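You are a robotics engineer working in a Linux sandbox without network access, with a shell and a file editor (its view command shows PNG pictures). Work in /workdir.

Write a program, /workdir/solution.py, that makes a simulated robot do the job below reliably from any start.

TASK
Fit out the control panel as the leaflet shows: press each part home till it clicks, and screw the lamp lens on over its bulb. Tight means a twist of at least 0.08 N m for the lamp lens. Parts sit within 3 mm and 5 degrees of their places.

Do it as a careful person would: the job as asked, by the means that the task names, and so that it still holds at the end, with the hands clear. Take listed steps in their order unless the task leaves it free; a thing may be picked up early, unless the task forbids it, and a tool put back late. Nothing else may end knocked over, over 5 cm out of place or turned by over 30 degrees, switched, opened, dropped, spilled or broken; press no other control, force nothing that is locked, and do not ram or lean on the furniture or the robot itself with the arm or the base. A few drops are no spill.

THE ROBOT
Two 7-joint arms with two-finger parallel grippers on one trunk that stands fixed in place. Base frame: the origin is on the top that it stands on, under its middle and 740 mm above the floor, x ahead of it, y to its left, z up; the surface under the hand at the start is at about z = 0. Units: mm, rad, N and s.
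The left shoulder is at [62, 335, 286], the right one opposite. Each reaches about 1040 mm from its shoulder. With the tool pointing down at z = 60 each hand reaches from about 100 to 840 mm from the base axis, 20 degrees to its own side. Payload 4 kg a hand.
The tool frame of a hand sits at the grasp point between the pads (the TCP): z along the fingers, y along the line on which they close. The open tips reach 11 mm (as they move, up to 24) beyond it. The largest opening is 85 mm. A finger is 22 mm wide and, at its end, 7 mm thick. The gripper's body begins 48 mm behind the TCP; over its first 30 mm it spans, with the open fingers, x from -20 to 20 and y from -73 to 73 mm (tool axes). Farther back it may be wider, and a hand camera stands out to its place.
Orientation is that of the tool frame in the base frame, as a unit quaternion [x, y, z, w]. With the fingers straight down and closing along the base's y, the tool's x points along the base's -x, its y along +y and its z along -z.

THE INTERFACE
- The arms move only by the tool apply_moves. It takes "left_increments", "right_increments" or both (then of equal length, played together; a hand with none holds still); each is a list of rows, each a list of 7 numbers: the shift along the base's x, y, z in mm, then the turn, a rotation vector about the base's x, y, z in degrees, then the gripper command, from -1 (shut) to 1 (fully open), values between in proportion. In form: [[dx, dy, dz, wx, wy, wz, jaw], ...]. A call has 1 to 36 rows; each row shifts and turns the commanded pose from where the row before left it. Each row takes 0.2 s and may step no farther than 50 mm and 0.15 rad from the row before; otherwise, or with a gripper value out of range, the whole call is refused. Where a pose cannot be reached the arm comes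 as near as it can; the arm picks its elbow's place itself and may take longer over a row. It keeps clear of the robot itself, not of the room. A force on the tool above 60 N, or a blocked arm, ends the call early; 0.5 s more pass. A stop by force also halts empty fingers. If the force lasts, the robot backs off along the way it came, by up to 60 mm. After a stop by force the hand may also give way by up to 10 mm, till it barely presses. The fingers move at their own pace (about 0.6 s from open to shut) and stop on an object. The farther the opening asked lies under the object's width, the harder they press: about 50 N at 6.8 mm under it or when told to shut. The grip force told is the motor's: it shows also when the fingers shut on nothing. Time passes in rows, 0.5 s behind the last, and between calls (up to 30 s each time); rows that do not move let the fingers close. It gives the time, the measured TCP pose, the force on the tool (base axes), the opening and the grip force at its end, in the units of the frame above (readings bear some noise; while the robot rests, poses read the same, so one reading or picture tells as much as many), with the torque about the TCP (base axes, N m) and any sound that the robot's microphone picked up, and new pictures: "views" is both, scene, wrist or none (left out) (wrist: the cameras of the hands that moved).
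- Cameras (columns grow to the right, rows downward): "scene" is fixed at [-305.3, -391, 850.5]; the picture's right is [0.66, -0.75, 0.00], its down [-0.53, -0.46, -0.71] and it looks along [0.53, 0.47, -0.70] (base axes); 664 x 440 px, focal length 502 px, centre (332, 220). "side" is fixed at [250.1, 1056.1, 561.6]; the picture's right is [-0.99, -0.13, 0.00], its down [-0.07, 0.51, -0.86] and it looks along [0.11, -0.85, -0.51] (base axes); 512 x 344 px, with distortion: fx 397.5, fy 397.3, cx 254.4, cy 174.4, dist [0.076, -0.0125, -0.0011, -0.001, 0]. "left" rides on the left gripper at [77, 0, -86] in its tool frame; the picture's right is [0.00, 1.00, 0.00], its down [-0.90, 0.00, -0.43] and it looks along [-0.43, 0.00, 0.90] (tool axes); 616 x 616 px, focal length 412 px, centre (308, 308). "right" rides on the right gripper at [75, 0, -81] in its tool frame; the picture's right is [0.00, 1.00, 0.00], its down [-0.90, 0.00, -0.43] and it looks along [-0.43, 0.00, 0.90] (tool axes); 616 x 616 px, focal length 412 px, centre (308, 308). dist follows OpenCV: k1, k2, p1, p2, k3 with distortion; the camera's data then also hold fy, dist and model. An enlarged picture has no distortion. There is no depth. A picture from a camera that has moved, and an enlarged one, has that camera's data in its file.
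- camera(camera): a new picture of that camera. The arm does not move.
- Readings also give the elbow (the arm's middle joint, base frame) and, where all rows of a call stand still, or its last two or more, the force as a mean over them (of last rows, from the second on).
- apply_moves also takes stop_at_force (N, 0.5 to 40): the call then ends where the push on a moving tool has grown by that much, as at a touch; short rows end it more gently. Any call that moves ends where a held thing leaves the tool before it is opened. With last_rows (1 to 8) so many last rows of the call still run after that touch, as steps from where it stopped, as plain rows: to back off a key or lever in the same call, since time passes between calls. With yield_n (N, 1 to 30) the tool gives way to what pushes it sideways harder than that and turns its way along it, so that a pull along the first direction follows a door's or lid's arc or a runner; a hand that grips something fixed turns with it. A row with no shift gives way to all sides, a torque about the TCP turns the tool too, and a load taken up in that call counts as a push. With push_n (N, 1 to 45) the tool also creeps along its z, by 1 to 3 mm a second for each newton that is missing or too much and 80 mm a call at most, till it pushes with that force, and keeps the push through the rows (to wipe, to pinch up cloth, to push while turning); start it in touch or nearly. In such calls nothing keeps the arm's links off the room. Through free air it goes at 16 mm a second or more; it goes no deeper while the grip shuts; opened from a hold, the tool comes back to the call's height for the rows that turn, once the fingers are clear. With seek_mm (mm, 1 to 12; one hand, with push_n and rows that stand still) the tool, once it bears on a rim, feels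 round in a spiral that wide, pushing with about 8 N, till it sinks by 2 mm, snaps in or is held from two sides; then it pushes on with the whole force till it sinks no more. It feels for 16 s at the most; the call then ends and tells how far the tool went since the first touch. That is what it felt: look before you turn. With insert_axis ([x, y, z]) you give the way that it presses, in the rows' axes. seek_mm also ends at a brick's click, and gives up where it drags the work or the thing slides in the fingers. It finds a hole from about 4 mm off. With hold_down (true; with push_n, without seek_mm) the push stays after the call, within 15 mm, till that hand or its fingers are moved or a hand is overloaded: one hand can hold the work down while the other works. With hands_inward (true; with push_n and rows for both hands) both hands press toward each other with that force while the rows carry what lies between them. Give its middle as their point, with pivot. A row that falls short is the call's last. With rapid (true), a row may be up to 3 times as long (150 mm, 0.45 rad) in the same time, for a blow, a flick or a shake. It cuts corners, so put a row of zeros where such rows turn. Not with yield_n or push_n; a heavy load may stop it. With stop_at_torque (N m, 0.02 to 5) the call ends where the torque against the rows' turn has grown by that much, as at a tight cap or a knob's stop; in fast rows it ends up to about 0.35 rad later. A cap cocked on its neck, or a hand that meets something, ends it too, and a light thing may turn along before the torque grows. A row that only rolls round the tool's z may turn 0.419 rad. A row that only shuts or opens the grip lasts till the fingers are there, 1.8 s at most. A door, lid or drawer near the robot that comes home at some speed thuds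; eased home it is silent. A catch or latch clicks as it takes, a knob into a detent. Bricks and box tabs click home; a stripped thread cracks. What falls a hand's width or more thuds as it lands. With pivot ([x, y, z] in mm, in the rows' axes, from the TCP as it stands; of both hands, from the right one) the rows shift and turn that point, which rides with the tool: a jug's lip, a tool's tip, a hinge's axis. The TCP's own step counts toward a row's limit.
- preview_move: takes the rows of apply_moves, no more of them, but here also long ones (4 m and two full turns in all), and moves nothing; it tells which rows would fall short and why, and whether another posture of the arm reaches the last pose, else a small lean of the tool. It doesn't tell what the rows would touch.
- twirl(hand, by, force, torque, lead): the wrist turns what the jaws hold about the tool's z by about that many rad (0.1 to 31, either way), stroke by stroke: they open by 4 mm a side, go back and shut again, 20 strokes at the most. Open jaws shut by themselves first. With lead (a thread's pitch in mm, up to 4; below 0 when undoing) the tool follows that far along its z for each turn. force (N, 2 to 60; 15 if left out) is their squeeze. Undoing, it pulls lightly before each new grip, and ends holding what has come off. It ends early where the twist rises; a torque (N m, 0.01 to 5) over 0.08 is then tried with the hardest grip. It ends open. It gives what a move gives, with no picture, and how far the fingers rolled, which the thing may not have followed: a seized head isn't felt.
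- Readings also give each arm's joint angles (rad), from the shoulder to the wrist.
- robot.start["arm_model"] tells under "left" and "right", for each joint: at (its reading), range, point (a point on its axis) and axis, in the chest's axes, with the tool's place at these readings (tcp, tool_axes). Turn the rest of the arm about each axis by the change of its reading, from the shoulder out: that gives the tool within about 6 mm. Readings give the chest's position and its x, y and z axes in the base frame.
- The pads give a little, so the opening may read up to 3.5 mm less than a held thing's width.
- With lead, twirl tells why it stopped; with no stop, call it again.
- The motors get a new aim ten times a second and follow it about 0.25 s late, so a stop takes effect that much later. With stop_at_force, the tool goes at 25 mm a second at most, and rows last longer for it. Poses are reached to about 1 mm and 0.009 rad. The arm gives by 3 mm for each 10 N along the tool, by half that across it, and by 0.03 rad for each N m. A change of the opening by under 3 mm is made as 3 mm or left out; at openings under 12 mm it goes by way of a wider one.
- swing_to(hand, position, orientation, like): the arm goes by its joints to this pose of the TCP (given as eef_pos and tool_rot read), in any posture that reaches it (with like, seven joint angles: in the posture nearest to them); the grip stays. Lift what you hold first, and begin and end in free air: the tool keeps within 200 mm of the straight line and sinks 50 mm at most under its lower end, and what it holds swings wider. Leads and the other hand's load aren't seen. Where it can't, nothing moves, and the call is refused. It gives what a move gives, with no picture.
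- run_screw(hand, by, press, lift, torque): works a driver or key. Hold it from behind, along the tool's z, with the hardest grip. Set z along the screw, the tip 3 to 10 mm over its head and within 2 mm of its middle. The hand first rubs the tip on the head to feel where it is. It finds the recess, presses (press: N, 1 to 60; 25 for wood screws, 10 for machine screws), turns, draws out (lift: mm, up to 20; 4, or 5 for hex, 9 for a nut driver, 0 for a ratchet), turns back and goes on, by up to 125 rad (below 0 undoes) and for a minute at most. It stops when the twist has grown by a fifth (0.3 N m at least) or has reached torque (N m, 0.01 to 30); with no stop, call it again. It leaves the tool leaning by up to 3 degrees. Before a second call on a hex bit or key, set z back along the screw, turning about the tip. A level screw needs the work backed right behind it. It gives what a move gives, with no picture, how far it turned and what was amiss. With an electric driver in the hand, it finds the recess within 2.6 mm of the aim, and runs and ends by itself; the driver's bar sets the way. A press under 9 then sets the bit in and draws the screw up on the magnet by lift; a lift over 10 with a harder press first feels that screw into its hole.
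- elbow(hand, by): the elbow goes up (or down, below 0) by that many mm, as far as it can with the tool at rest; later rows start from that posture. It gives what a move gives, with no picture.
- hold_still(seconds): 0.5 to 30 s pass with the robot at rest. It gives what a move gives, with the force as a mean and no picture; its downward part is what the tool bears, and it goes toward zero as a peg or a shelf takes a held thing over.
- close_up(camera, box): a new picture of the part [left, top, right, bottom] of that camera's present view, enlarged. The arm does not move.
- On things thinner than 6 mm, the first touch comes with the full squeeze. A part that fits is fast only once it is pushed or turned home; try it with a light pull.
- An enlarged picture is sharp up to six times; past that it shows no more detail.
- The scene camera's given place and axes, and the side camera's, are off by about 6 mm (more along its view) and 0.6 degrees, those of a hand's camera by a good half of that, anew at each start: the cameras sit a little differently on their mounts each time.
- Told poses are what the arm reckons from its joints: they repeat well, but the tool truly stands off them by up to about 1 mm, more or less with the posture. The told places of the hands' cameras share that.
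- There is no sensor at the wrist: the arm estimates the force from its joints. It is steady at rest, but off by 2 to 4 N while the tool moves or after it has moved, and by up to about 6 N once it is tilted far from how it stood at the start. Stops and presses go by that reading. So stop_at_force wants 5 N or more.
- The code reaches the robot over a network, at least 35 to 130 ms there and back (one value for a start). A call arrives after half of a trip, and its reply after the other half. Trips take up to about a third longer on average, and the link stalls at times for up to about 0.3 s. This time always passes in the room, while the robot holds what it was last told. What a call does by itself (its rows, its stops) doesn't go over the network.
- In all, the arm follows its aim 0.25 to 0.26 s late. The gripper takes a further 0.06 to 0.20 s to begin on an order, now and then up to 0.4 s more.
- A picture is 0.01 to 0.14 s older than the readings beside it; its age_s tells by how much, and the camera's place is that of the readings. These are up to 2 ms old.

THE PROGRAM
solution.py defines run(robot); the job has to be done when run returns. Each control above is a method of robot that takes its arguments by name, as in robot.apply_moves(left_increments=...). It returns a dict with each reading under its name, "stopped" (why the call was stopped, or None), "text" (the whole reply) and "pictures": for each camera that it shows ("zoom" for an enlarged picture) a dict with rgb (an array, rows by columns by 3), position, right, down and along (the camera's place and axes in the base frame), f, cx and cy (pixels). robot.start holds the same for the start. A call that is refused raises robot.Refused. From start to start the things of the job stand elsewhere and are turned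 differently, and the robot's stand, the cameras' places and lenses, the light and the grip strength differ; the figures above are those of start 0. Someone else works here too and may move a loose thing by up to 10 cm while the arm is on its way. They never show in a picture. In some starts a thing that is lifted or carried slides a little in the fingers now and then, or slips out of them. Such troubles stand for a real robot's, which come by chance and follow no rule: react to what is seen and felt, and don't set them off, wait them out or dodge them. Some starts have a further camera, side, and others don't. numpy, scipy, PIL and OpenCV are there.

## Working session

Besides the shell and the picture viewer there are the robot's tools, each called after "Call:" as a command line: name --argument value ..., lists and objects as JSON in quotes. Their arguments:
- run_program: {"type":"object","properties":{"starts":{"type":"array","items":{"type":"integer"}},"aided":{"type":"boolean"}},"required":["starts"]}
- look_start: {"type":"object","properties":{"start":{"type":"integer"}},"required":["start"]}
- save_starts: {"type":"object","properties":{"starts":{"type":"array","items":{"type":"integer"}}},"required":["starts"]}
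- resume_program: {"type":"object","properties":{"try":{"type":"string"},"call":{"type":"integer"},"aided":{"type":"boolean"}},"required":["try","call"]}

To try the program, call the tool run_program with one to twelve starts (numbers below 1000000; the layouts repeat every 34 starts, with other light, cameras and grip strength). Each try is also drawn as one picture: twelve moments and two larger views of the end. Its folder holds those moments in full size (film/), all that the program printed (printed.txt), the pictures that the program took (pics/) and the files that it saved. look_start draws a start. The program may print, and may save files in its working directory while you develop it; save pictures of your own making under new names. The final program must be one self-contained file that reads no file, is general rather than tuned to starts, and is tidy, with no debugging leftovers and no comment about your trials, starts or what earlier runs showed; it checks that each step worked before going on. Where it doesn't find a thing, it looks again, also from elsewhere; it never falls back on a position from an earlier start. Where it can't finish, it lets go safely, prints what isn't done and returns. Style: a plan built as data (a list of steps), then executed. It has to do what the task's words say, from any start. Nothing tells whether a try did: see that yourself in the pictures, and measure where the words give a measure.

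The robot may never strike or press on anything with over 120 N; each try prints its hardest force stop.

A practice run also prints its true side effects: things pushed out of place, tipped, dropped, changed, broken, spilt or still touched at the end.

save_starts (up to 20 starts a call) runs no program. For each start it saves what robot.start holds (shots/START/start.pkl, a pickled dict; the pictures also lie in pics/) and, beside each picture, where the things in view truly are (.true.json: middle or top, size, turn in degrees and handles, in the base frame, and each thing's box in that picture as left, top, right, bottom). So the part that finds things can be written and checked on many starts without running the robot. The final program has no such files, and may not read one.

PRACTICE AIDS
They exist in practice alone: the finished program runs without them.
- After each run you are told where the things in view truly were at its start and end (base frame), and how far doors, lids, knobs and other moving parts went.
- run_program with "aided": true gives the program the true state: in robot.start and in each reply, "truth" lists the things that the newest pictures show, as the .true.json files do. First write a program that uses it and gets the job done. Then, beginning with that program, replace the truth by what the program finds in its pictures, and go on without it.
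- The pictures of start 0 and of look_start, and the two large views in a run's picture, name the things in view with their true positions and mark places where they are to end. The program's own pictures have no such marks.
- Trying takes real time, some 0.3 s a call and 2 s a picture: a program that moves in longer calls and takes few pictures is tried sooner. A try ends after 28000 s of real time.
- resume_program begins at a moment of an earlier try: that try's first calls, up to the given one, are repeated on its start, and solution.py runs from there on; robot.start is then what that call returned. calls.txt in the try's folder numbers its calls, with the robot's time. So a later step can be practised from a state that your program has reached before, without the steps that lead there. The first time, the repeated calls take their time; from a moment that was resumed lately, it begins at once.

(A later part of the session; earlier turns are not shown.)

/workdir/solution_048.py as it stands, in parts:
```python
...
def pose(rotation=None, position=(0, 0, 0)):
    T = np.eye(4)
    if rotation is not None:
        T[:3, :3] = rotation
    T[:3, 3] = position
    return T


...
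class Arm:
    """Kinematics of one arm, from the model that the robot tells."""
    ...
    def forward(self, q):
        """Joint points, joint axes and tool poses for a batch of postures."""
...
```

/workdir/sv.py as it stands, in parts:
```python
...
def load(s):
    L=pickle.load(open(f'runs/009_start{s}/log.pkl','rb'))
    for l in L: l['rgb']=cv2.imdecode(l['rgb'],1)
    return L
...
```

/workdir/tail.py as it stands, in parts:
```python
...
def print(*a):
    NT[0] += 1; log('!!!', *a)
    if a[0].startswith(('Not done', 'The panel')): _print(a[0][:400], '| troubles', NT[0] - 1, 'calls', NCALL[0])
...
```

```bash
cd /workdir && awk 'NR>=316 && NR<=400 {printf "%s:%s:%s  ", $1,$2,$4} NR%6==0 && NR>=316 && NR<=400 {print ""}' runs/049_start6014/calls.txt; echo; ls runs/049_start6014/pics | tr '\n' ' ' | cut -c1-3000; echo; ls runs/049_start6014/film
```

```text
316:598.3:apply_moves  317:599.2:apply_moves  318:603.1:apply_moves  
319:607.0:swing_to  320:610.0:swing_to  321:611.3:swing_to  322:613.9:hold_still  323:617.7:apply_moves  324:618.8:hold_still  
325:618.8:close_up  326:622.0:apply_moves  327:625.5:apply_moves  328:627.2:apply_moves  329:628.3:apply_moves  330:629.3:apply_moves  
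331:633.0:swing_to  332:635.4:swing_to  333:636.4:apply_moves  334:640.3:apply_moves  335:641.4:hold_still  336:641.4:close_up  
337:642.5:hold_still  338:642.6:close_up  339:646.4:apply_moves  340:647.1:apply_moves  341:649.7:apply_moves  342:651.3:apply_moves  
343:652.3:apply_moves  344:653.4:apply_moves  345:654.4:apply_moves  346:656.7:apply_moves  347:657.7:apply_moves  348:658.7:hold_still  
349:658.8:close_up  350:660.5:apply_moves  351:662.5:apply_moves  352:664.7:apply_moves  353:666.8:apply_moves  354:669.0:apply_moves  
355:670.5:apply_moves  356:671.7:apply_moves  357:672.6:apply_moves  358:674.0:apply_moves  359:678.2:swing_to  360:681.3:swing_to  
361:684.3:swing_to  362:686.9:apply_moves  363:688.0:hold_still  364:688.0:close_up  365:689.8:apply_moves  366:690.8:apply_moves  
367:694.1:apply_moves  368:695.3:apply_moves  369:696.4:apply_moves  370:697.4:apply_moves  371:700.9:apply_moves  372:701.8:apply_moves  
373:703.7:swing_to  374:706.7:swing_to  375:707.8:hold_still  376:707.8:close_up  377:708.9:hold_still  378:709.0:close_up  
379:710.4:apply_moves  380:711.2:apply_moves  381:713.5:apply_moves  382:714.7:apply_moves  383:715.8:apply_moves  384:717.0:apply_moves  
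385:717.9:apply_moves  386:722.7:apply_moves  387:727.2:swing_to  388:730.3:swing_to  389:732.0:apply_moves  390:733.0:hold_still  
391:733.1:close_up  392:734.2:apply_moves  393:736.5:apply_moves  394:738.6:apply_moves  395:741.0:apply_moves  396:743.3:apply_moves  
397:745.9:apply_moves  398:747.2:apply_moves  399:748.4:apply_moves  400:749.4:apply_moves  
000_left.json 000_left.png 000_right.json 000_right.png 000_scene.json 000_scene.png 000_side.json 000_side.png 009_zoom.json 009_zoom.png 015_zoom.json 015_zoom.png 019_zoom.json 019_zoom.png 022_zoom.json 022_zoom.png 026_zoom.json 026_zoom.png 031_zoom.json 031_zoom.png 035_zoom.json 035_zoom.png 039_zoom.json 039_zoom.png 045_zoom.json 045_zoom.png 050_zoom.json 050_zoom.png 055_zoom.json 055_zoom.png 060_zoom.json 060_zoom.png 064_zoom.json 064_zoom.png 069_zoom.json 069_zoom.png 074_zoom.json 074_zoom.png 079_zoom.json 079_zoom.png 084_zoom.json 084_zoom.png 089_zoom.json 089_zoom.png 094_zoom.json 094_zoom.png 115_zoom.json 115_zoom.png 134_zoom.json 134_zoom.png 140_zoom.json 140_zoom.png 148_zoom.json 148_zoom.png 163_zoom.json 163_zoom.png 177_zoom.json 177_zoom.png 179_zoom.json 179_zoom.png 192_zoom.json 192_zoom.png 204_zoom.json 204_zoom.png 216_zoom.json 216_zoom.png 218_zoom.json 218_zoom.png 231_zoom.json 231_zoom.png 243_zoom.json 243_zoom.png 255_zoom.json 255_zoom.png 258_zoom.json 258_zoom.png 261_zoom.json 261_zoom.png 267_zoom.json 267_zoom.png 284_zoom.json 284_zoom.png 296_zoom.json 296_zoom.png 298_zoom.json 298_zoom.png 313_zoom.json 313_zoom.png 325_zoom.json 325_zoom.png 338_zoom.json 338_zoom.png 340_zoom.json 340_zoom.png 352_zoom.json 352_zoom.png 369_zoom.json 369_zoom.png 380_zoom.json 380_zoom.png 383_zoom.json 383_zoom.png 394_zoom.json 394_zoom.png 410_zoom.json 410_zoom.png 422_zoom.json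 422_zoom.png 424_zoom.json 424_zoom.png 438_zoom.json 438_zoom.png 453_zoom.json 453_zoom.png 464_zoom.json 464_zoom.png 466_zoom.json 466_zoom.png 480_zoom.json 480_zoom.png 487_zoom.json 487_zoom.png 499_zoom.json 499_zoom.png 510_zoom.json 510_zoom.png 526_zoom.json 526_zoom.png 540_zoom.json 540_zoom.png 542_zoom.json 542_zoom.png 560_zoom.json 560_zoom.png 574_zoom.json 574_zoom.png 588_zoom.json 588_zoom.png 590_zoom.json 590_zoom.png 603_zoom.json 603_zoom.png 616_zoom.json 616_zoom.png 619_zoom.json 619_zoom.png 629_zoom.json 629_zoom.png 640_zoom.json 640_zoom.png 650_zoom.json 650_zoom.png 663_zoom.json 663_zoom.png 673_zoom.json 673_zoom.png 686_zoom.json 686_zoom.png 688_zoom.json 688_zoom.png 690_zoom.json 690_zoom.png 692_zoom.json 692_zoom.png 694_zoom.json 694_zoom.png 696_zoom.json 696_zoom.png 699_zoom.json 699_zoom.png 701_zoom.json 701_zoom.png 703_zoom.json 703_zoom.png 705_zoom.json 705_zoom.png 707_zoom.json 707_zoom.png 709_zoom.json 709_zoom.png 711_zoom.json 711_zoom.png 

00_0s.png
01_46s.png
02_87s.png
03_126s.png
04_212s.png
05_304s.png
06_418s.png
07_580s.png
08_798s.png
09_937s.png
10_1133s.png
11_1266s.png
```

```bash
cd /workdir && cat src/60_rig.py
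```

```text
# ---- Moving the robot ------------------------------------------------------------------------------------------------

HANDS = ("left", "right")
OTHER = {"left": "right", "right": "left"}
SIDE = {"left": 1, "right": -1}
ARM_MARGIN = 18.0
TRAVEL_MARGIN = 22.0
ARM_GAP = 45.0
SHORT_DETOUR = 3.0
PARKING = ((330, 560, 340), (130, 720, 380), (420, 380, 420), (-120, 640, 420), (-280, 480, 420))
LOW_AIR = block((350, 0, 0), (1600, 2800, 90))


class Trouble(Exception):
    """A step did not go as planned; the cost is how much of the patience for that step it uses up."""

    cost = 1


class Missing(Trouble):
    """A thing is nowhere to be seen."""

    cost = 6


class Cramped(Trouble):
    """The fingers have no room to take a part."""


class Impasse(Trouble):
    """No clear way was found for an arm."""

    cost = 0.5


class Shortfall(Trouble):
    """An arm stopped short of its aim without touching anything."""


class Refusal(Trouble):
    """The robot would not make a call."""


def between(start, end, step=40.0, twist=0.13):
    """Evenly spaced poses along a straight move, without its start."""
    way = end[:3, 3] - start[:3, 3]
    spin = Rotation.from_matrix(end[:3, :3] @ start[:3, :3].T).as_rotvec()
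    count = max(1, math.ceil(max(np.linalg.norm(way) / step, np.linalg.norm(spin) / twist)))
    return [pose(Rotation.from_rotvec(spin * k / count).as_matrix() @ start[:3, :3], start[:3, 3] + way * k / count)
            for k in range(1, count + 1)]


def alike(A, B, mm, degrees):
    return np.linalg.norm(A[:3, 3] - B[:3, 3]) < mm and turn_between(A, B) < degrees


class Rig:
    """The robot's readings, and moves that keep clear of the room and of the other arm."""

    def __init__(self, robot, room):
        self.robot, self.room, self.reading = robot, room, robot.start
        chest = pose(np.array(robot.start["chest axes"]).T, robot.start["chest position"])
        self.arms = {hand: Arm(robot.start["arm_model"][hand], chest) for hand in HANDS}
        self.columns = np.array([rod(arm.shoulder * [1, 1, 0], arm.shoulder * [1, 1, 0.7], 56) for arm in self.arms.values()]
                                + [block(arm.shoulder - 15 * Z, (116, 124, 150), 56) for arm in self.arms.values()])
        self.jaw = {hand: OPEN for hand in HANDS}
        self.trails = {hand: collections.deque(maxlen=16) for hand in HANDS}
        self.loads, self.exits, self.barred, self.clicks = {}, {}, [], 0

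    def call(self, control, **arguments):
        try:
            self.reading = getattr(self.robot, control)(**arguments)
        except self.robot.Refused as refusal:
            raise Refusal(f"{control} was refused: {refusal}") from None
        self.clicks += any(sound in str(self.reading.get("heard")) for sound in ("snap", "click"))
        for hand, part in self.loads.items():
            part.pose = self.tool(hand) @ inverse(part.grip["pose"])
        return self.reading

    def holds(self, hand):
        """Whether the fingers still stand on the part that they took."""
        part = self.loads.get(hand)
        return part is not None and self.width(hand) > max(0.6 * part.grip["width"], part.grip["width"] - 9)

    def check_loads(self):
        for hand, part in self.loads.items():
            if not self.holds(hand):
                raise Trouble(f"the {part.kind} has left the {hand} hand")

    def tool(self, hand):
        return pose(Rotation.from_quat(self.reading[hand + "_tool_rot"]).as_matrix(), self.reading[hand + "_eef_pos"])

    def joints(self, hand):
        return np.array(self.reading[hand + "_joint angles"])

    def width(self, hand):
        return float(self.reading[hand + "_grip_width"])

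    def force(self, hand):
        return np.array(self.reading[hand + "_force"])

    def elbow(self, hand):
        return np.array(self.reading[hand + "_elbow"])

    def links(self, hand, q):
        """Upper arm, forearm and wrist as blocks, and the tool poses, for a batch of postures."""
        points, _, tool = self.arms[hand].forward(q)
        shoulder, elbow, wrist, flange = (points[:, k] for k in (1, 3, 5, 6))
        upper, cuff = shoulder + 0.35 * (elbow - shoulder), flange + 30 * unit(wrist - flange)
        return np.stack([rod(upper, elbow, 58), rod(elbow, wrist, 50), rod(wrist, cuff, 47)], 1), tool

    def hand_blocks(self, hand):
        load = [placed(inverse(part.grip["pose"]), part.model.blocks) for holder, part in self.loads.items() if holder == hand]
        return np.vstack([gripper_blocks(np.clip(self.width(hand), 0, OPEN))] + load)

    def body(self, hand, q):
        links, tool = self.links(hand, q)
        return np.concatenate([links, placed(tool, self.hand_blocks(hand))], 1)

    def own_blocks(self):
        """The whole robot as it stands, without what it holds."""
        return np.vstack([TRUNK, self.columns] + [self.links(hand, self.joints(hand))[0][0] for hand in HANDS]
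                         + [placed(self.tool(hand), gripper_blocks(np.clip(self.width(hand), 0, OPEN))) for hand in HANDS])

    def fixed(self, hand=None):
        """What stands in a hand's way; without a hand, everything but the arms."""
        blocks = [self.room(), TRUNK, self.columns]
        if hand:
            blocks.append(self.body(OTHER[hand], self.joints(OTHER[hand]))[0])
        return np.vstack(blocks)

    def link_room(self, hand, q, fixed):
        links, tool = self.links(hand, q)
        folded = pair_gaps(links[:, 0], rod(tool[:, :3, 3], tool[:, :3, 3] - 130 * tool[:, :3, 2], 65))
        return np.minimum(clearance(links, fixed, ARM_MARGIN + 1), folded)

    def follow(self, hand, q, chain, fixed, slack=0.09):
        """The postures in which straight moves through the chain can be made from its first pose."""
        arm, first, poses = self.arms[hand], q, [chain[0]]
        for end in chain[1:]:
            poses += between(poses[-1], end, 25.0, 0.2)
        for k, target in enumerate(poses):
            if not len(q):
                break
            q, good = arm.settle(q, target, 2 if k else 0)
            good &= (arm.slack(q) > slack) & (self.link_room(hand, q, fixed) > ARM_MARGIN)
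            q, first = q[good], first[good]
        return first

    def effort(self, hand, q, start=None):
        """The cost of swinging to these postures, with tight joints and a low elbow charged."""
        arm = self.arms[hand]
        change = np.abs(q - (self.joints(hand) if start is None else start))
        elbow = arm.forward(q)[0][:, 3]
        return (change.max(1) + 0.15 * change.sum(1) + 5 * np.maximum(0.35 - arm.slack(q), 0)
                + 0.15 * (np.abs(q[:, 2]) + np.abs(q[:, 4]))
                + np.maximum(480 - elbow[:, 2], 0) / 100 + np.maximum(-40 - elbow[:, 0], 0) / 100)

    def posture_for(self, hand, chain, fixed, unlike=None):
        """The cost of the cheapest posture for a chain of straight moves and that posture, or None."""
        if any(hand == other and alike(target, tool, 15, 12) for other, tool in self.barred for target in chain):
            return None
        q = self.follow(hand, self.arms[hand].postures(chain[0], 0.12), chain, fixed)
        if unlike is not None:
            q = q[np.abs(q - unlike).max(1) > 1.5]
        if not len(q):
            return None
        cost = self.effort(hand, q)
        return cost.min(), q[cost.argmin()]

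    def path_clear(self, hand, path, fixed):
        """Whether a path keeps its margin; near ends that lie closer than that, a little less."""
        body = self.body(hand, path)
        room = np.minimum(clearance(body, np.vstack([fixed, LOW_AIR]), TRAVEL_MARGIN + 1),
                          self.link_room(hand, path, fixed[:0]) + 5)
        run = np.r_[0, np.cumsum(np.linalg.norm(np.diff(body[..., :3], axis=0), axis=2).max(1))]
        need = np.minimum(room[0] - 1.5 + 0.08 * run, room[-1] - 1.5 + 0.08 * (run[-1] - run))
        return bool((room >= np.minimum(need, TRAVEL_MARGIN)).all()) and room[-1] > 0

    @staticmethod
    def swing_path(start, end):
        return np.linspace(start, end, 2 + int(np.abs(end - start).max() / 0.04))

    def toll(self, hand, start, end, fixed):
        """What a swing costs beyond its length: it should stay low, most of all with a part, and nothing may be in the way."""
        path, ceiling = self.swing_path(start, end), 280 if hand in self.loads else 650
        if not self.path_clear(hand, path, fixed):
            return np.inf
        return max(self.arms[hand].forward(path)[2][:, 2, 3].max() - ceiling, 0) / 60

    def route(self, hand, goal, fixed):
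        """The cost of the detour to the goal, and its postures, chosen from random ones and from the arm's trail."""
        arm, start = self.arms[hand], self.joints(hand)
        if self.toll(hand, start, goal, fixed) == 0:
            return 0, [goal]
        share = np.r_[np.zeros(4), np.ones(4), RANDOM.uniform(0, 1, 200)][:, None]
        stops = start + share * (goal - start)
        stops[8:] += RANDOM.normal(0, 0.45, (200, 7))
        tools = arm.forward(stops)[2]
        places = tools[:, :3, 3]
        places[8::2] = places[0] + share[8::2] * (places[4] - places[0]) + RANDOM.normal(0, 50, (100, 3))
        places[8:, 2] = np.maximum(places[8:, 2], np.tile([170, 250], 100))
        places[:8] += np.tile([[0, 0, 70], [0, 0, 150], [70, 0, 100], [-70, 0, 100]], (2, 1))
        stops, good = arm.settle(stops, tools, 8)
        stops = stops[good & (arm.slack(stops) > 0.12)]
        if len(stops):
            stops = stops[clearance(self.body(hand, stops), fixed, 40) > TRAVEL_MARGIN + 5][:80]
        nodes = np.vstack([start, goal, stops, *self.trails[hand]])
        cost, checked, best = np.abs(nodes[:, None] - nodes).max(2) + 0.3, set(), (np.inf, [0])
        direct = cost[0, 1]
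        for _ in range(300):
            length, before = dijkstra(cost, indices=0, return_predecessors=True)
            if best[0] <= length[1] + 0.5:
                break
            chain = [1]
            while chain[0]:
                chain.insert(0, before[chain[0]])
            for a, b in zip(chain, chain[1:]):
                if (a, b) not in checked:
                    checked.add((a, b))
                    cost[a, b] += self.toll(hand, nodes[a], nodes[b], fixed)
                if np.isinf(cost[a, b]):
                    break
            else:
                best = min(best, (cost[chain[:-1], chain[1:]].sum(), chain))
        return best[0] - direct, list(nodes[best[1]][1:])

    def swing(self, hand, goal):
        """Swing by the joints, in pieces that stay near a straight line."""
        start = self.joints(hand)
        tools = self.arms[hand].forward(self.swing_path(start, goal))[2]
        places = tools[:, :3, 3]
        stray = np.linalg.norm(places - np.linspace(places[0], places[-1], len(places)), axis=1).max()
        if stray < 150 and places[:, 2].min() > min(places[0, 2], places[-1, 2]) - 30:
            try:
                self.call("swing_to", hand=hand, position=places[-1].tolist(), like=goal.tolist(),
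                          orientation=Rotation.from_matrix(tools[-1, :3, :3]).as_quat().tolist())
                return self.arrived(hand, tools[-1])
            except Refusal:
                if np.abs(goal - start).max() < 0.5:
                    return self.glide(hand, tools[-1])
        self.swing(hand, (start + goal) / 2)
        return self.swing(hand, goal)

    def arrived(self, hand, target):
        """Check that a move has reached its target; one that hasn't is not tried again in this step."""
        self.check_loads()
        if (stopped := self.reading["stopped"]) or not alike(self.tool(hand), target, 6, 3):
            self.barred.append((hand, target))
            trouble = Trouble if stopped else Shortfall
            raise trouble(f"the {hand} hand didn't get to {np.round(target[:3, 3])}: {stopped or 'out of reach'}")

    def straight_posture(self, hand, goal, fixed):
        """The posture in which a straight move to the goal would end: a batch of one, or of none if the way is bad."""
        arm, path = self.arms[hand], [self.joints(hand)]
        for target in between(self.tool(hand), goal, 20.0, 0.1):
            q, good = arm.settle(path[-1], target, 2)
            if not good[0] or arm.slack(q[0]) < min(0.12, arm.slack(path[0])) or np.abs(q[0] - path[-1]).max() > 0.22:
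                return q[:0]
            path.append(q[0])
        return q[:int(self.path_clear(hand, np.array(path), fixed))]

    def travel(self, hand, chain, gap, shunned=(), allowed=np.inf):
        """Go to the chain's first pose, if there is a way within the allowed detour and a posture with this gap
        from the other arm and from the blocks that are shunned."""
        fixed, other = self.fixed(hand), np.vstack([self.body(OTHER[hand], self.joints(OTHER[hand]))[0], *shunned])
        poses = np.array(chain[:1] + between(chain[0], chain[-1], 20.0))
        wide = np.vstack([fixed, grown(other, max(gap - ARM_MARGIN, 0))])
        best = self.posture_for(hand, chain, wide)
        if not best or clearance(placed(poses, self.hand_blocks(hand)), other, 2 * ARM_GAP).min() < gap:
            return False
        self.trails[hand].append(self.joints(hand))
        end = self.straight_posture(hand, chain[0], fixed)
        if (len(self.follow(hand, end, chain, wide))
                and self.effort(hand, end, end[0])[0] < self.effort(hand, best[1][None], best[1])[0] + 0.6):
            self.glide(hand, chain[0])
            return True
        detour, stops = self.route(hand, best[1], fixed)
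        if detour >= SHORT_DETOUR and (second := self.posture_for(hand, chain, wide, unlike=best[1])):
            extra, others = self.route(hand, second[1], fixed)
            if (extra := extra + second[0] - best[0]) < detour:
                detour, stops = extra, others
        if detour >= allowed:
            self.trails[hand].pop()
            return False
        self.trails[hand].extend(stops[:-1])
        for stop in stops:
            self.swing(hand, stop)
        return True

    def visit(self, hand, chain, meeting=False):
        """Go to the chain's first pose in a posture that allows straight moves through the rest. The other
        hand makes way, unless the two are to meet."""
        for attempt, gap in enumerate([-np.inf] if meeting else [ARM_GAP, ARM_GAP, ARM_GAP / 2]):
            try:
                if attempt:
                    self.park(OTHER[hand], chain, attempt - 1)
                if self.travel(hand, chain, gap, allowed=np.inf if attempt or meeting else SHORT_DETOUR):
                    return
            except Shortfall:
                self.barred.pop()
        self.barred.append((hand, chain[-1]))
        raise Impasse(f"the {hand} hand finds no way to {np.round(chain[0][:3, 3])}")

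    def park(self, hand, chain=(), attempt=0):
        """Put a hand aside, away from the other one and from where that one has to go."""
        fixed, busy, options = self.fixed(), [self.body(OTHER[hand], self.joints(OTHER[hand]))[0]], []
        if need := len(chain) and self.posture_for(OTHER[hand], chain, fixed):
            busy += [self.body(OTHER[hand], need[1])[0], *placed(np.array(chain), self.hand_blocks(OTHER[hand]))]
        for (rank, (x, y, z)), yaw in itertools.product(enumerate(PARKING), range(0, 360, 90)):
            target = pose(turn(Z, yaw) @ DOWN, (x, SIDE[hand] * y, z))
            if len(q := self.follow(hand, self.arms[hand].postures(target, 0.12), [target], fixed)):
                room = clearance(self.body(hand, q), np.vstack(busy), 150)
                cost = self.effort(hand, q) + rank * (0.5 - 0.7 * attempt) - room / 25 + np.maximum(ARM_GAP + 10 - room, 0) / 5
                options.append((cost.min(), target, np.clip(room[cost.argmin()] - 8, ARM_MARGIN, ARM_GAP + 10)))
        options.sort(key=lambda option: option[0])
        return any(self.travel(hand, [target], gap, busy) for _, target, gap in options[:5])

    def rows(self, hand, poses):
        rows, last = [], self.tool(hand)
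        for target in poses:
            spin = Rotation.from_matrix(target[:3, :3] @ last[:3, :3].T).as_rotvec(degrees=True)
            jaw = np.clip(self.jaw[hand] / 42.6 - 1, -1, 1) if self.jaw[hand] < OPEN else 1.0
            rows.append([*map(float, target[:3, 3] - last[:3, 3]), *map(float, spin), float(jaw)])
            last = target
        return rows

    def play(self, hand, poses, **options):
        self.call("apply_moves", **{hand + "_increments": self.rows(hand, poses)}, **options)
        self.check_loads()

    def glide(self, hand, target):
        for _ in range(2):
            self.play(hand, between(self.tool(hand), target)[:36])
            if self.reading["stopped"] or alike(self.tool(hand), target, 3, 2):
                break
        self.arrived(hand, target)

    def feel(self, hand, target, force, step=5.0):
        """Move slowly till the hand is there or touches something; gives the distance that is left."""
        self.play(hand, between(self.tool(hand), target, step)[-36:], stop_at_force=force)
        return np.linalg.norm(self.tool(hand)[:3, 3] - target[:3, 3])

    def press(self, hand, force, way=(0, 0, 0), **options):
        """Push straight down with this force for a moment, at rest or along a way."""
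        shares = np.linspace(0, 1, 8 + int(np.linalg.norm(way) / 3))
        poses = [shift(*np.multiply(way, share)) @ self.tool(hand) for share in shares]
        self.play(hand, poses, push_n=force, insert_axis=[0, 0, -1], **options)

    def mind_exit(self, hand, outer, inner):
        """Note the straight way out, from an inner pose to an outer one, of a tight place that the hand enters."""
        way = unit(outer[:3, 3] - inner[:3, 3])
        self.exits[hand] = way, way @ outer[:3, 3]

    def withdraw(self, hand):
        """Leave a tight place by its way out; slowly at first, in case something is caught."""
        if hand in self.exits:
            (way, level), tool = self.exits[hand], self.tool(hand)
            length = level - way @ tool[:3, 3]
            if length > 20 and self.feel(hand, shift(*way * 15) @ tool, 25) > 3 and self.reading["stopped"]:
                raise Trouble(f"the {hand} hand is caught")
            self.glide(hand, shift(*way * length) @ tool)
            del self.exits[hand]

    def set_jaw(self, hand, opening):
        opening = float(np.clip(opening, 0, OPEN))
        if abs(opening - self.jaw[hand]) > 0.5:
            self.jaw[hand] = opening
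            self.play(hand, [self.tool(hand)])
        return self.width(hand)

    def twirl(self, hand, by, **options):
        """Turn what is between the fingers; gives how far they rolled, and why they stopped if they did."""
        rolled = self.call("twirl", hand=hand, by=by, force=15, **options).get("fingers rolled", 0)
        self.jaw[hand] = self.width(hand)
        return rolled, self.reading["stopped"] or ("" if abs(rolled) > 1 else "the wrist doesn't roll")
```

```bash
cd /workdir && cat > probe.py <<'E'
import pickle
from PIL import Image
def run(robot):
    s = robot.start
    print(s["text"][:1800])
    pickle.dump({k: v for k, v in s.items() if k != "pictures"}, open("state.pkl", "wb"))
    for cam in ("scene", "side", "right", "left"):
        try:
            r = robot.camera(camera=cam)
            Image.fromarray(r["pictures"][cam]["rgb"]).save(f"p_{cam}.png")
        except Exception as e:
            print(cam, e)
E
cp probe.py solution.py
```

```text
(no output)
```

Call:
resume_program --try "049_start6014" --call 321 --aided true

```text
start 6014: the program ran to its end; ended at 620 s after 4 calls; force stops 0; side effects: none; picture: runs/050_start6014/film.png
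truly, at the start (base frame, mm): porcelain fuse middle [507.0, 558.0, 12.0], turned -8.0 degrees; porcelain fuse middle [263.0, 369.0, 12.0], turned -8.0 degrees; porcelain fuse middle [364.0, 583.0, 12.0], turned 145.0 degrees; link plug middle [416.0, 353.0, 19.0], turned 178.0 degrees; link plug middle [140.0, 450.0, 7.0], turned 22.0 degrees; blue relay middle [454.0, -58.0, 11.0], turned -177.0 degrees; blue relay middle [435.0, 66.0, 30.0], turned 111.0 degrees; blue relay middle [280.0, -267.0, 11.0], turned -150.0 degrees; brake timer middle [470.0, -159.0, 22.0], turned 79.0 degrees; pilot bulb middle [552.0, -74.0, 7.0], turned 176.0 degrees; lamp lens middle [402.0, 439.0, 15.0], turned -109.0 degrees; green button head middle [97.0, -83.0, 8.0], turned -106.0 degrees; black button head middle [205.0, -38.0, 8.0], turned -68.0 degrees; red button head middle [142.0, 61.0, 12.0], turned 167.0 degrees; relay holder middle [330.0, -130.0, 9.0], turned -90.0 degrees; leaflet middle [588.0, 214.0, 133.0], turned -86.0 degrees
truly, at the end (base frame, mm): porcelain fuse middle [388.0, 305.0, 35.0], turned 90.0 degrees; porcelain fuse middle [388.0, 253.0, 35.0], turned -90.0 degrees; porcelain fuse middle [388.0, 201.0, 35.0], turned 90.0 degrees; link plug middle [388.0, 132.0, 30.0], turned -90.0 degrees; link plug middle [388.0, 62.0, 31.0], turned 90.0 degrees; blue relay middle [454.0, -58.0, 11.0], turned -177.0 degrees; blue relay middle [139.0, -17.0, 22.0], turned 45.0 degrees; blue relay middle [280.0, -267.0, 11.0], turned -150.0 degrees; brake timer middle [470.0, -159.0, 22.0], turned 79.0 degrees; pilot bulb middle [552.0, -74.0, 7.0], turned 176.0 degrees; lamp lens middle [402.0, 439.0, 15.0], turned -109.0 degrees; black button head middle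 [205.0, -38.0, 8.0], turned -68.0 degrees; red button head middle [142.0, 61.0, 12.0], turned 167.0 degrees; relay holder middle [330.0, -130.0, 9.0], turned -90.0 degrees; leaflet middle [588.0, 214.0, 133.0], turned -86.0 degrees; fuse holder middle [268.0, 528.0, 9.0], turned -81.0 degrees
clock: 618.9
left_eef_pos: [400.0, 361.3, 148.0]
left_tool_rot: [0.61, 0.613, -0.354, 0.355]
left_force: [1.8, -1.1, 0.6]
left_ft_torque: [0.13, 0.08, -0.18]
left_grip_width: 62.8
left_finger_force: 0.1
left_joint angles: [-0.417, 0.843, 0.469, 1.855, -0.883, 1.63, -0.157]
left_elbow: [346.1, 464.0, 563.9]
right_eef_pos: [467.8, -163.9, 102.4]
right_tool_rot: [-0.676, 0.737, -0.003, -0.002]
right_force: [-0.7, -1.9, 0.2]
right_ft_torque: [0.27, -0.17, 0.07]
right_grip_width: 59.6
right_finger_force: 0.0
right_joint angles: [1.063, 0.798, 1.091, 1.847, 2.321, -1.035, 1.854]
right_elbow: [215.8, -68.1, 576.2]
chest position: [-0.0, -0.0, 285.9]
chest axes: [[1.0, 0.0, 0.0], [0.0, 1.0, 0.0], [0.0, 0.0, 1.0]]
```

Call:
resume_program --try "049_start6014" --call 320 --aided true

```text
start 6014: the program ran to its end; ended at 617 s after 4 calls; force stops 0; side effects: none; picture: runs/051_start6014/film.png
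truly, at the start (base frame, mm): porcelain fuse middle [507.0, 558.0, 12.0], turned -8.0 degrees; porcelain fuse middle [263.0, 369.0, 12.0], turned -8.0 degrees; porcelain fuse middle [364.0, 583.0, 12.0], turned 145.0 degrees; link plug middle [416.0, 353.0, 19.0], turned 178.0 degrees; link plug middle [140.0, 450.0, 7.0], turned 22.0 degrees; blue relay middle [454.0, -58.0, 11.0], turned -177.0 degrees; blue relay middle [435.0, 66.0, 30.0], turned 111.0 degrees; blue relay middle [280.0, -267.0, 11.0], turned -150.0 degrees; brake timer middle [470.0, -159.0, 22.0], turned 79.0 degrees; pilot bulb middle [552.0, -74.0, 7.0], turned 176.0 degrees; lamp lens middle [402.0, 439.0, 15.0], turned -109.0 degrees; green button head middle [97.0, -83.0, 8.0], turned -106.0 degrees; black button head middle [205.0, -38.0, 8.0], turned -68.0 degrees; red button head middle [142.0, 61.0, 12.0], turned 167.0 degrees; relay holder middle [330.0, -130.0, 9.0], turned -90.0 degrees; leaflet middle [588.0, 214.0, 133.0], turned -86.0 degrees
truly, at the end (base frame, mm): porcelain fuse middle [388.0, 305.0, 35.0], turned 90.0 degrees; porcelain fuse middle [388.0, 253.0, 35.0], turned -90.0 degrees; porcelain fuse middle [388.0, 201.0, 35.0], turned 90.0 degrees; link plug middle [388.0, 132.0, 30.0], turned -90.0 degrees; link plug middle [388.0, 62.0, 31.0], turned 90.0 degrees; blue relay middle [454.0, -58.0, 11.0], turned -177.0 degrees; blue relay middle [139.0, -17.0, 22.0], turned 45.0 degrees; blue relay middle [280.0, -267.0, 11.0], turned -150.0 degrees; brake timer middle [470.0, -159.0, 22.0], turned 79.0 degrees; pilot bulb middle [552.0, -74.0, 7.0], turned 176.0 degrees; lamp lens middle [402.0, 439.0, 15.0], turned -109.0 degrees; black button head middle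 [205.0, -38.0, 8.0], turned -68.0 degrees; red button head middle [142.0, 61.0, 12.0], turned 167.0 degrees; leaflet middle [588.0, 214.0, 133.0], turned -86.0 degrees; fuse holder middle [268.0, 528.0, 9.0], turned -81.0 degrees
clock: 616.2
left_eef_pos: [400.1, 361.3, 148.0]
left_tool_rot: [0.61, 0.613, -0.354, 0.355]
left_force: [1.6, -0.9, 0.0]
left_ft_torque: [0.03, 0.08, -0.16]
left_grip_width: 62.8
left_finger_force: 0.1
left_joint angles: [-0.417, 0.843, 0.469, 1.855, -0.883, 1.63, -0.157]
left_elbow: [346.1, 464.0, 563.9]
right_eef_pos: [678.1, -282.1, 596.2]
right_tool_rot: [-0.359, 0.683, -0.126, 0.623]
right_force: [2.2, -2.5, -0.6]
right_ft_torque: [-0.21, 0.1, 0.2]
right_grip_width: 59.6
right_finger_force: 0.0
right_joint angles: [0.763, 0.033, 0.923, 1.71, 1.658, -0.442, 2.22]
right_elbow: [78.8, -323.1, 706.2]
chest position: [-0.0, -0.0, 285.9]
chest axes: [[1.0, 0.0, 0.0], [0.0, 1.0, 0.0], [0.0, 0.0, 1.0]]
```

```bash
cd /workdir && cp solution_048.py solution.py && md5sum solution.py && cat src/20_shapes.py src/30_arm.py && for n in 313 325 338 340; do cat runs/049_start6014/pics/${n}_zoom.json | tr -d '\n ' | cut -c1-420; echo; done
```

```text
30289f3b5c6a4d361f0707276f2bda10  solution.py
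# ---- Clearances ------------------------------------------------------------------------------------------------------

def block(middle, size, radius=0.0, axes=None):
    """A rounded box for clearance checks: middle, three axes, half sizes of the core, radius."""
    axes = np.eye(3) if axes is None else axes
    return np.r_[middle, axes.T.ravel(), np.maximum(np.array(size) / 2 - radius, 0), radius]


def rod(start, end, radius):
    """Rounded rods between points, in the form of blocks."""
    start, end = np.asarray(start, float), np.asarray(end, float)
    z = unit(end - start)
    x = unit(np.cross(z, SKEW))
    length = np.linalg.norm(end - start, axis=-1, keepdims=True)
    return np.concatenate([(start + end) / 2, x, np.cross(z, x), z, 0 * length, 0 * length, length / 2,
                           0 * length + radius], -1)


def placed(T, blocks):
    """Blocks carried by one pose or by a batch of poses."""
    R = T[..., None, :3, :3].swapaxes(-1, -2)
    moved = blocks[..., :12].reshape(*blocks.shape[:-1], 4, 3) @ R
    moved[..., 0, :] += T[..., None, :3, 3]
    lead = moved.shape[:-2]
    return np.concatenate([moved.reshape(*lead, 12), np.broadcast_to(blocks[..., 12:], (*lead, 4))], -1)


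def grown(blocks, margin):
    return blocks + margin * np.eye(16)[15]


def extent(blocks):
    """Half sizes of the blocks along the base axes."""
    axes = np.abs(blocks[..., 3:12]).reshape(*blocks.shape[:-1], 3, 3)
    return (blocks[..., 12:15, None] * axes).sum(-2) + blocks[..., 15:]


def pair_gaps(a, b):
    """A close lower bound of the distance within each pair of blocks; below 0 they overlap."""
    A, B = a[:, 3:12].reshape(-1, 3, 3), b[:, 3:12].reshape(-1, 3, 3)

    def nearest(point, blocks, axes):
        local = np.einsum("nij,nj->ni", axes, point - blocks[:, :3])
        return blocks[:, :3] + np.einsum("nij,ni->nj", axes, np.clip(local, -blocks[:, 12:15], blocks[:, 12:15]))

    on_b = nearest(a[:, :3], b, B)
    for _ in range(3):
        on_a = nearest(on_b, a, A)
        on_b = nearest(on_a, b, B)
    ways = np.concatenate([A, B, np.cross(A[:, :, None], B[:, None]).reshape(-1, 9, 3), (on_b - on_a)[:, None]], 1)
    length = np.linalg.norm(ways, axis=2)
    gap = (np.abs(ways @ (b[:, :3] - a[:, :3])[..., None]) - np.abs(ways @ A.swapaxes(1, 2)) @ a[:, 12:15, None]
           - np.abs(ways @ B.swapaxes(1, 2)) @ b[:, 12:15, None])[..., 0]
    return np.where(length > 1e-4, gap / np.maximum(length, 1e-4), -np.inf).max(1) - a[:, 15] - b[:, 15]


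def clearance(moving, fixed, most):
    """For each set of moving blocks, its distance from the fixed blocks, up to most."""
    moving = moving.reshape(-1, *moving.shape[-2:])
    result = np.full(len(moving), float(most))
    low, high = moving[..., :3] - extent(moving) - most, moving[..., :3] + extent(moving) + most
    fixed_low, fixed_high = fixed[:, :3] - extent(fixed), fixed[:, :3] + extent(fixed)
    near = np.flatnonzero(((fixed_high > low.min((0, 1))) & (fixed_low < high.max((0, 1)))).all(1))
    touching = np.ones((*moving.shape[:2], len(near)), bool)
    for k in range(3):
        touching &= (high[..., k, None] > fixed_low[near, k]) & (low[..., k, None] < fixed_high[near, k])
    i, j, k = np.nonzero(touching)
    for s in range(0, len(i), 20000):
        part = slice(s, s + 20000)
        np.minimum.at(result, i[part], pair_gaps(moving[i[part], j[part]], fixed[near[k[part]]]))
    return result


def tip_reach(opening):
    """How far the fingertips reach beyond the TCP; they travel on an arc."""
    return math.sqrt(57.5 ** 2 - (opening / 2 - 5.7) ** 2) - 33.0


def gripper_blocks(opening):
    """The gripper in its tool frame. The first two blocks are the pads, the last five its bulk."""
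    face, tip = opening / 2, tip_reach(opening)
    swing = math.atan2(37.0, 44.0) - math.asin((face - 5.7) / 57.5)
    knuckle = np.array([30.6, -83.5]) + turn(Z, math.degrees(swing))[:2, :2] @ [31.5, -6.1]
    inner, outer = (face + 7.5, tip - 44.5), (face + 25.5, tip - 51.0)
    links = [((face + 9.5, tip - 24), inner, 16, 10), (inner, outer, 16, 14), (outer, knuckle, 28, 13),
             (knuckle, (30.6, -83.5), 22, 14), (inner, (13.2, -77.5), 39, 12)]
    blocks = [block((0, s * (face + 3.75), tip - 18.75), (22, 7.5, 37.5)) for s in (-1, 1)]
    for s, (start, end, width, thickness) in itertools.product((-1, 1), links):
        start, end = np.array([0, s * start[0], start[1]]), np.array([0, s * end[0], end[1]])
        size = (width, thickness, np.linalg.norm(end - start) + thickness)
        blocks.append(block((start + end) / 2, size, 4.5, frame(end - start, np.cross(end - start, X))))
    return np.array(blocks + [block((0, 0, -85), (62, 78, 44), 8), block((0, 0, -130), (84, 84, 80), 24),
                              block((-36, 0, -117), (30, 40, 48), 2), block((66, 0, -102), (48, 40, 44), 4),
                              block((54, 0, -162), (46, 98, 40), 10)])


OPEN, BULKY = 85.0, 5
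TRUNK = np.array([rod((0, 0, -40), (0, 0, 45), 50), block((-16, 0, 97), (166, 58, 26), 5),
                  rod((-3, 0, 100), (-80, 0, 1000), 22)])
# ---- Kinematics ------------------------------------------------------------------------------------------------------

class Arm:
    """Kinematics of one arm, from the model that the robot tells."""

    def __init__(self, model, chest):
        unwound, points, axes = chest, [], []
        for point, axis, angle in zip(model["point"], model["axis"], model["at"]):
            points.append(apply(unwound, point))
            axes.append(unwound[:3, :3] @ unit(axis))
            back = Rotation.from_rotvec(-unit(axis) * angle).as_matrix()
            unwound = unwound @ pose(back, point - back @ point)
        self.points, self.axes = np.array(points), np.array(axes)
        self.tool = unwound @ pose(np.array(model["tool_axes"]).T, model["tcp"])
        self.limits = np.array(model["range"], float)
        self.signs = np.sign((self.axes * [Z, Y, Z, Y, Z, Y, Z]).sum(1))
        self.shoulder = np.r_[self.points[0, :2], self.points[1, 2]]
        self.cross = np.array([np.cross(np.eye(3), axis) for axis in self.axes])

    def forward(self, q):
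        """Joint points, joint axes and tool poses for a batch of postures."""
        q = np.atleast_2d(q)
        R, t = np.tile(np.eye(3), (len(q), 1, 1)), np.zeros((len(q), 3))
        points, axes = np.empty((len(q), 7, 3)), np.empty((len(q), 7, 3))
        sin, cos = np.sin(q)[..., None, None], np.cos(q)[..., None, None]
        turns = np.eye(3) + sin * self.cross + (1 - cos) * (self.cross @ self.cross)
        for i in range(7):
            points[:, i] = R @ self.points[i] + t
            axes[:, i] = R @ self.axes[i]
            R = R @ turns[:, i]
            t = points[:, i] - R @ self.points[i]
        tool = np.tile(np.eye(4), (len(q), 1, 1))
        tool[:, :3, :3] = R @ self.tool[:3, :3]
        tool[:, :3, 3] = R @ self.tool[:3, 3] + t
        return points, axes, tool

    def settle(self, q, target, rounds=4):
        """The postures nearest to q that reach the target, and which of them do."""
        q = np.array(q, float, ndmin=2)
        for k in range(rounds + 1):
            points, axes, tool = self.forward(q)
            twist = Rotation.from_matrix(target[..., :3, :3] @ tool[:, :3, :3].swapaxes(1, 2)).as_rotvec()
            error = np.hstack([target[..., :3, 3] - tool[:, :3, 3], 300 * twist])
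            if k == rounds:
                return q, np.abs(error).max(1) < 1.0
            J = np.concatenate([np.cross(axes, tool[:, None, :3, 3] - points), 300 * axes], 2)
            q += (J @ np.linalg.solve(J.swapaxes(1, 2) @ J + 25 * np.eye(6), error[..., None]))[..., 0]

    def slack(self, q):
        """The least room that any joint has left, with the straight elbow counted early."""
        room = np.minimum(q - self.limits[:, 0], self.limits[:, 1] - q)
        return np.minimum(room.min(-1), q[..., 3] - 0.25)

    def postures(self, target, slack=0.1):
        """Postures that reach a tool pose, with the elbow swivelled to various places."""
        upper, fore = self.points[3, 2] - self.points[1, 2], self.points[5, 2] - self.points[3, 2]
        wrist = target[:3, 3] - target[:3, 2] * (self.tool[2, 3] - self.points[5, 2])
        span = np.linalg.norm(wrist - self.shoulder)
        if not 235 < span < upper + fore - 3:
            return np.empty((0, 7))
        along = unit(wrist - self.shoulder)
        up = unit(Z - along * along[2] - 1e-3 * X)
        swivel = np.radians(np.arange(-90, 91, 15))[:, None]
        side = up * np.cos(swivel) + np.cross(along, up) * np.sin(swivel)
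        lift = math.acos((upper ** 2 + span ** 2 - fore ** 2) / (2 * upper * span))
        bend = math.acos((span ** 2 - upper ** 2 - fore ** 2) / (2 * upper * fore))
        link, hinge = along * math.cos(lift) + side * math.sin(lift), np.cross(side, along)
        shoulder = np.stack([np.cross(hinge, link), hinge, link], 2)
        hand = (shoulder @ turn(Y, math.degrees(bend))).swapaxes(1, 2) @ target[:3, :3] @ self.tool[:3, :3].T
        q = np.array([np.column_stack([a, np.full(len(a), bend), b])
                      for a in self.ball_angles(shoulder) for b in self.ball_angles(hand)])
        q = q.reshape(-1, 7) * self.signs
        q = q[self.slack(q) > slack - 0.06]
        if len(q):
            q, reached = self.settle(q, target)
            q = q[reached & (self.slack(q) > slack)]
        return q

    @staticmethod
    def ball_angles(R):
        """Both sets of z, y, z angles of these rotations."""
        return [np.column_stack([np.arctan2(s * R[:, 1, 2], s * R[:, 0, 2]),
                                 s * np.arccos(np.clip(R[:, 2, 2], -1, 1)),
                                 np.arctan2(s * R[:, 2, 1], -s * R[:, 2, 0])]) for s in (1, -1)]
{"position":[309.5,251.4,173.9],"right":[-0.0004,1.0,0.0042],"down":[0.9031,-0.0014,0.4295],"along":[0.4295,0.004,-0.9031],"f":705.8,"cx":320.0,"cy":251.5,"age_s":0.033}

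{"position":[467.4,496.5,190.3],"right":[-0.624,-0.7808,-0.0303],"down":[-0.7544,0.5917,0.2844],"along":[-0.2041,0.2003,-0.9582],"f":941.0,"cx":287.5,"cy":269.2,"age_s":0.024}

{"position":[401.9,412.0,89.9],"right":[1.0,-0.0006,0.0006],"down":[-0.0006,-0.0752,0.9972],"along":[-0.0006,-0.9972,-0.0752],"f":819.6,"cx":286.1,"cy":47.7,"age_s":0.043}

{"position":[322.7,197.8,270.2],"right":[-0.0001,0.8701,0.4928],"down":[0.9024,-0.2124,0.3751],"along":[0.431,0.4447,-0.7851],"f":1165.5,"cx":322.1,"cy":353.2,"age_s":0.027}
```

```bash
cd /workdir && grep -n -i -E "wall|def room" -A3 src/55_bench.py src/40_models.py | cut -c1-170 | head -60; python3 - <<'E'
import pickle, numpy as np
exec(open('solution_048.py').read())
s=pickle.load(open('shots/0/start.pkl','rb'))
chest=pose(np.array(s["chest axes"]).T, s["chest position"])
arm=Arm(s["arm_model"]["right"],chest)
a=np.array([0.763, 0.033, 0.923, 1.71, 1.658, -0.442, 2.22]);b=np.array([1.063, 0.798, 1.091, 1.847, 2.321, -1.035, 1.854])
p,_,t=arm.forward(np.linspace(a,b,11))
for k in range(11): print(k, np.round(t[k,:3,3]), np.round(t[k,:3,2],2), 'elbow',np.round(p[k,3]),'wrist',np.round(p[k,5]))
from PIL import Image
ims=[Image.open(f'runs/051_start6014/p_{c}.png') for c in ('scene','side','right')]
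W=sum(i.width for i in ims);H=max(i.height for i in ims)
m=Image.new('RGB',(W,H));x=0
for i in ims: m.paste(i,(x,0));x+=i.width
m.save('pics/probe320.png')
E
```

```text
src/55_bench.py:8:# Beside the panel's origin: the wall, and what may stand on the neighbours' benches.
src/55_bench.py-9-SURROUNDINGS = np.array([block((620, 0, 500), (400, 2800, 1000))]
src/55_bench.py-10-                        + [block((100, s * 1000, 65), (1200, 680, 130)) for s in (-1, 1)]
src/55_bench.py-11-                        + [block((350, s * 1000, 140), (500, 680, 280)) for s in (-1, 1)])
--
src/55_bench.py:57:    def room(self):
src/55_bench.py-58-        """Everything that the arms must keep clear of."""
src/55_bench.py-59-        if not self.furniture:
src/55_bench.py-60-            return np.vstack([TOP, UNSEEN])
0 [ 678. -282.  597.] [ 0.94  0.27 -0.19] elbow [  79. -323.  706.] wrist [ 386. -367.  656.]
1 [ 683. -242.  542.] [ 0.9   0.32 -0.3 ] elbow [ 101. -299.  704.] wrist [ 405. -343.  635.]
2 [ 680. -208.  484.] [ 0.84  0.36 -0.42] elbow [ 122. -275.  698.] wrist [ 422. -319.  613.]
3 [ 671. -179.  426.] [ 0.76  0.38 -0.53] elbow [ 141. -249.  691.] wrist [ 435. -296.  590.]
4 [ 654. -157.  368.] [ 0.67  0.38 -0.64] elbow [ 158. -223.  681.] wrist [ 447. -273.  566.]
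5 [ 633. -141.  312.] [ 0.57  0.36 -0.74] elbow [ 173. -197.  669.] wrist [ 455. -252.  541.]
6 [ 606. -133.  259.] [ 0.46  0.32 -0.83] elbow [ 186. -170.  654.] wrist [ 462. -231.  515.]
7 [ 574. -132.  211.] [ 0.35  0.26 -0.9 ] elbow [ 197. -144.  637.] wrist [ 466. -212.  490.]
8 [ 540. -137.  168.] [ 0.23  0.18 -0.96] elbow [ 206. -118.  619.] wrist [ 468. -193.  464.]
9 [ 504. -148.  132.] [ 0.11  0.09 -0.99] elbow [212. -92. 598.] wrist [ 469. -177.  438.]
10 [ 467. -164.  102.] [-0.   -0.01 -1.  ] elbow [216. -68. 576.] wrist [ 467. -162.  412.]
```

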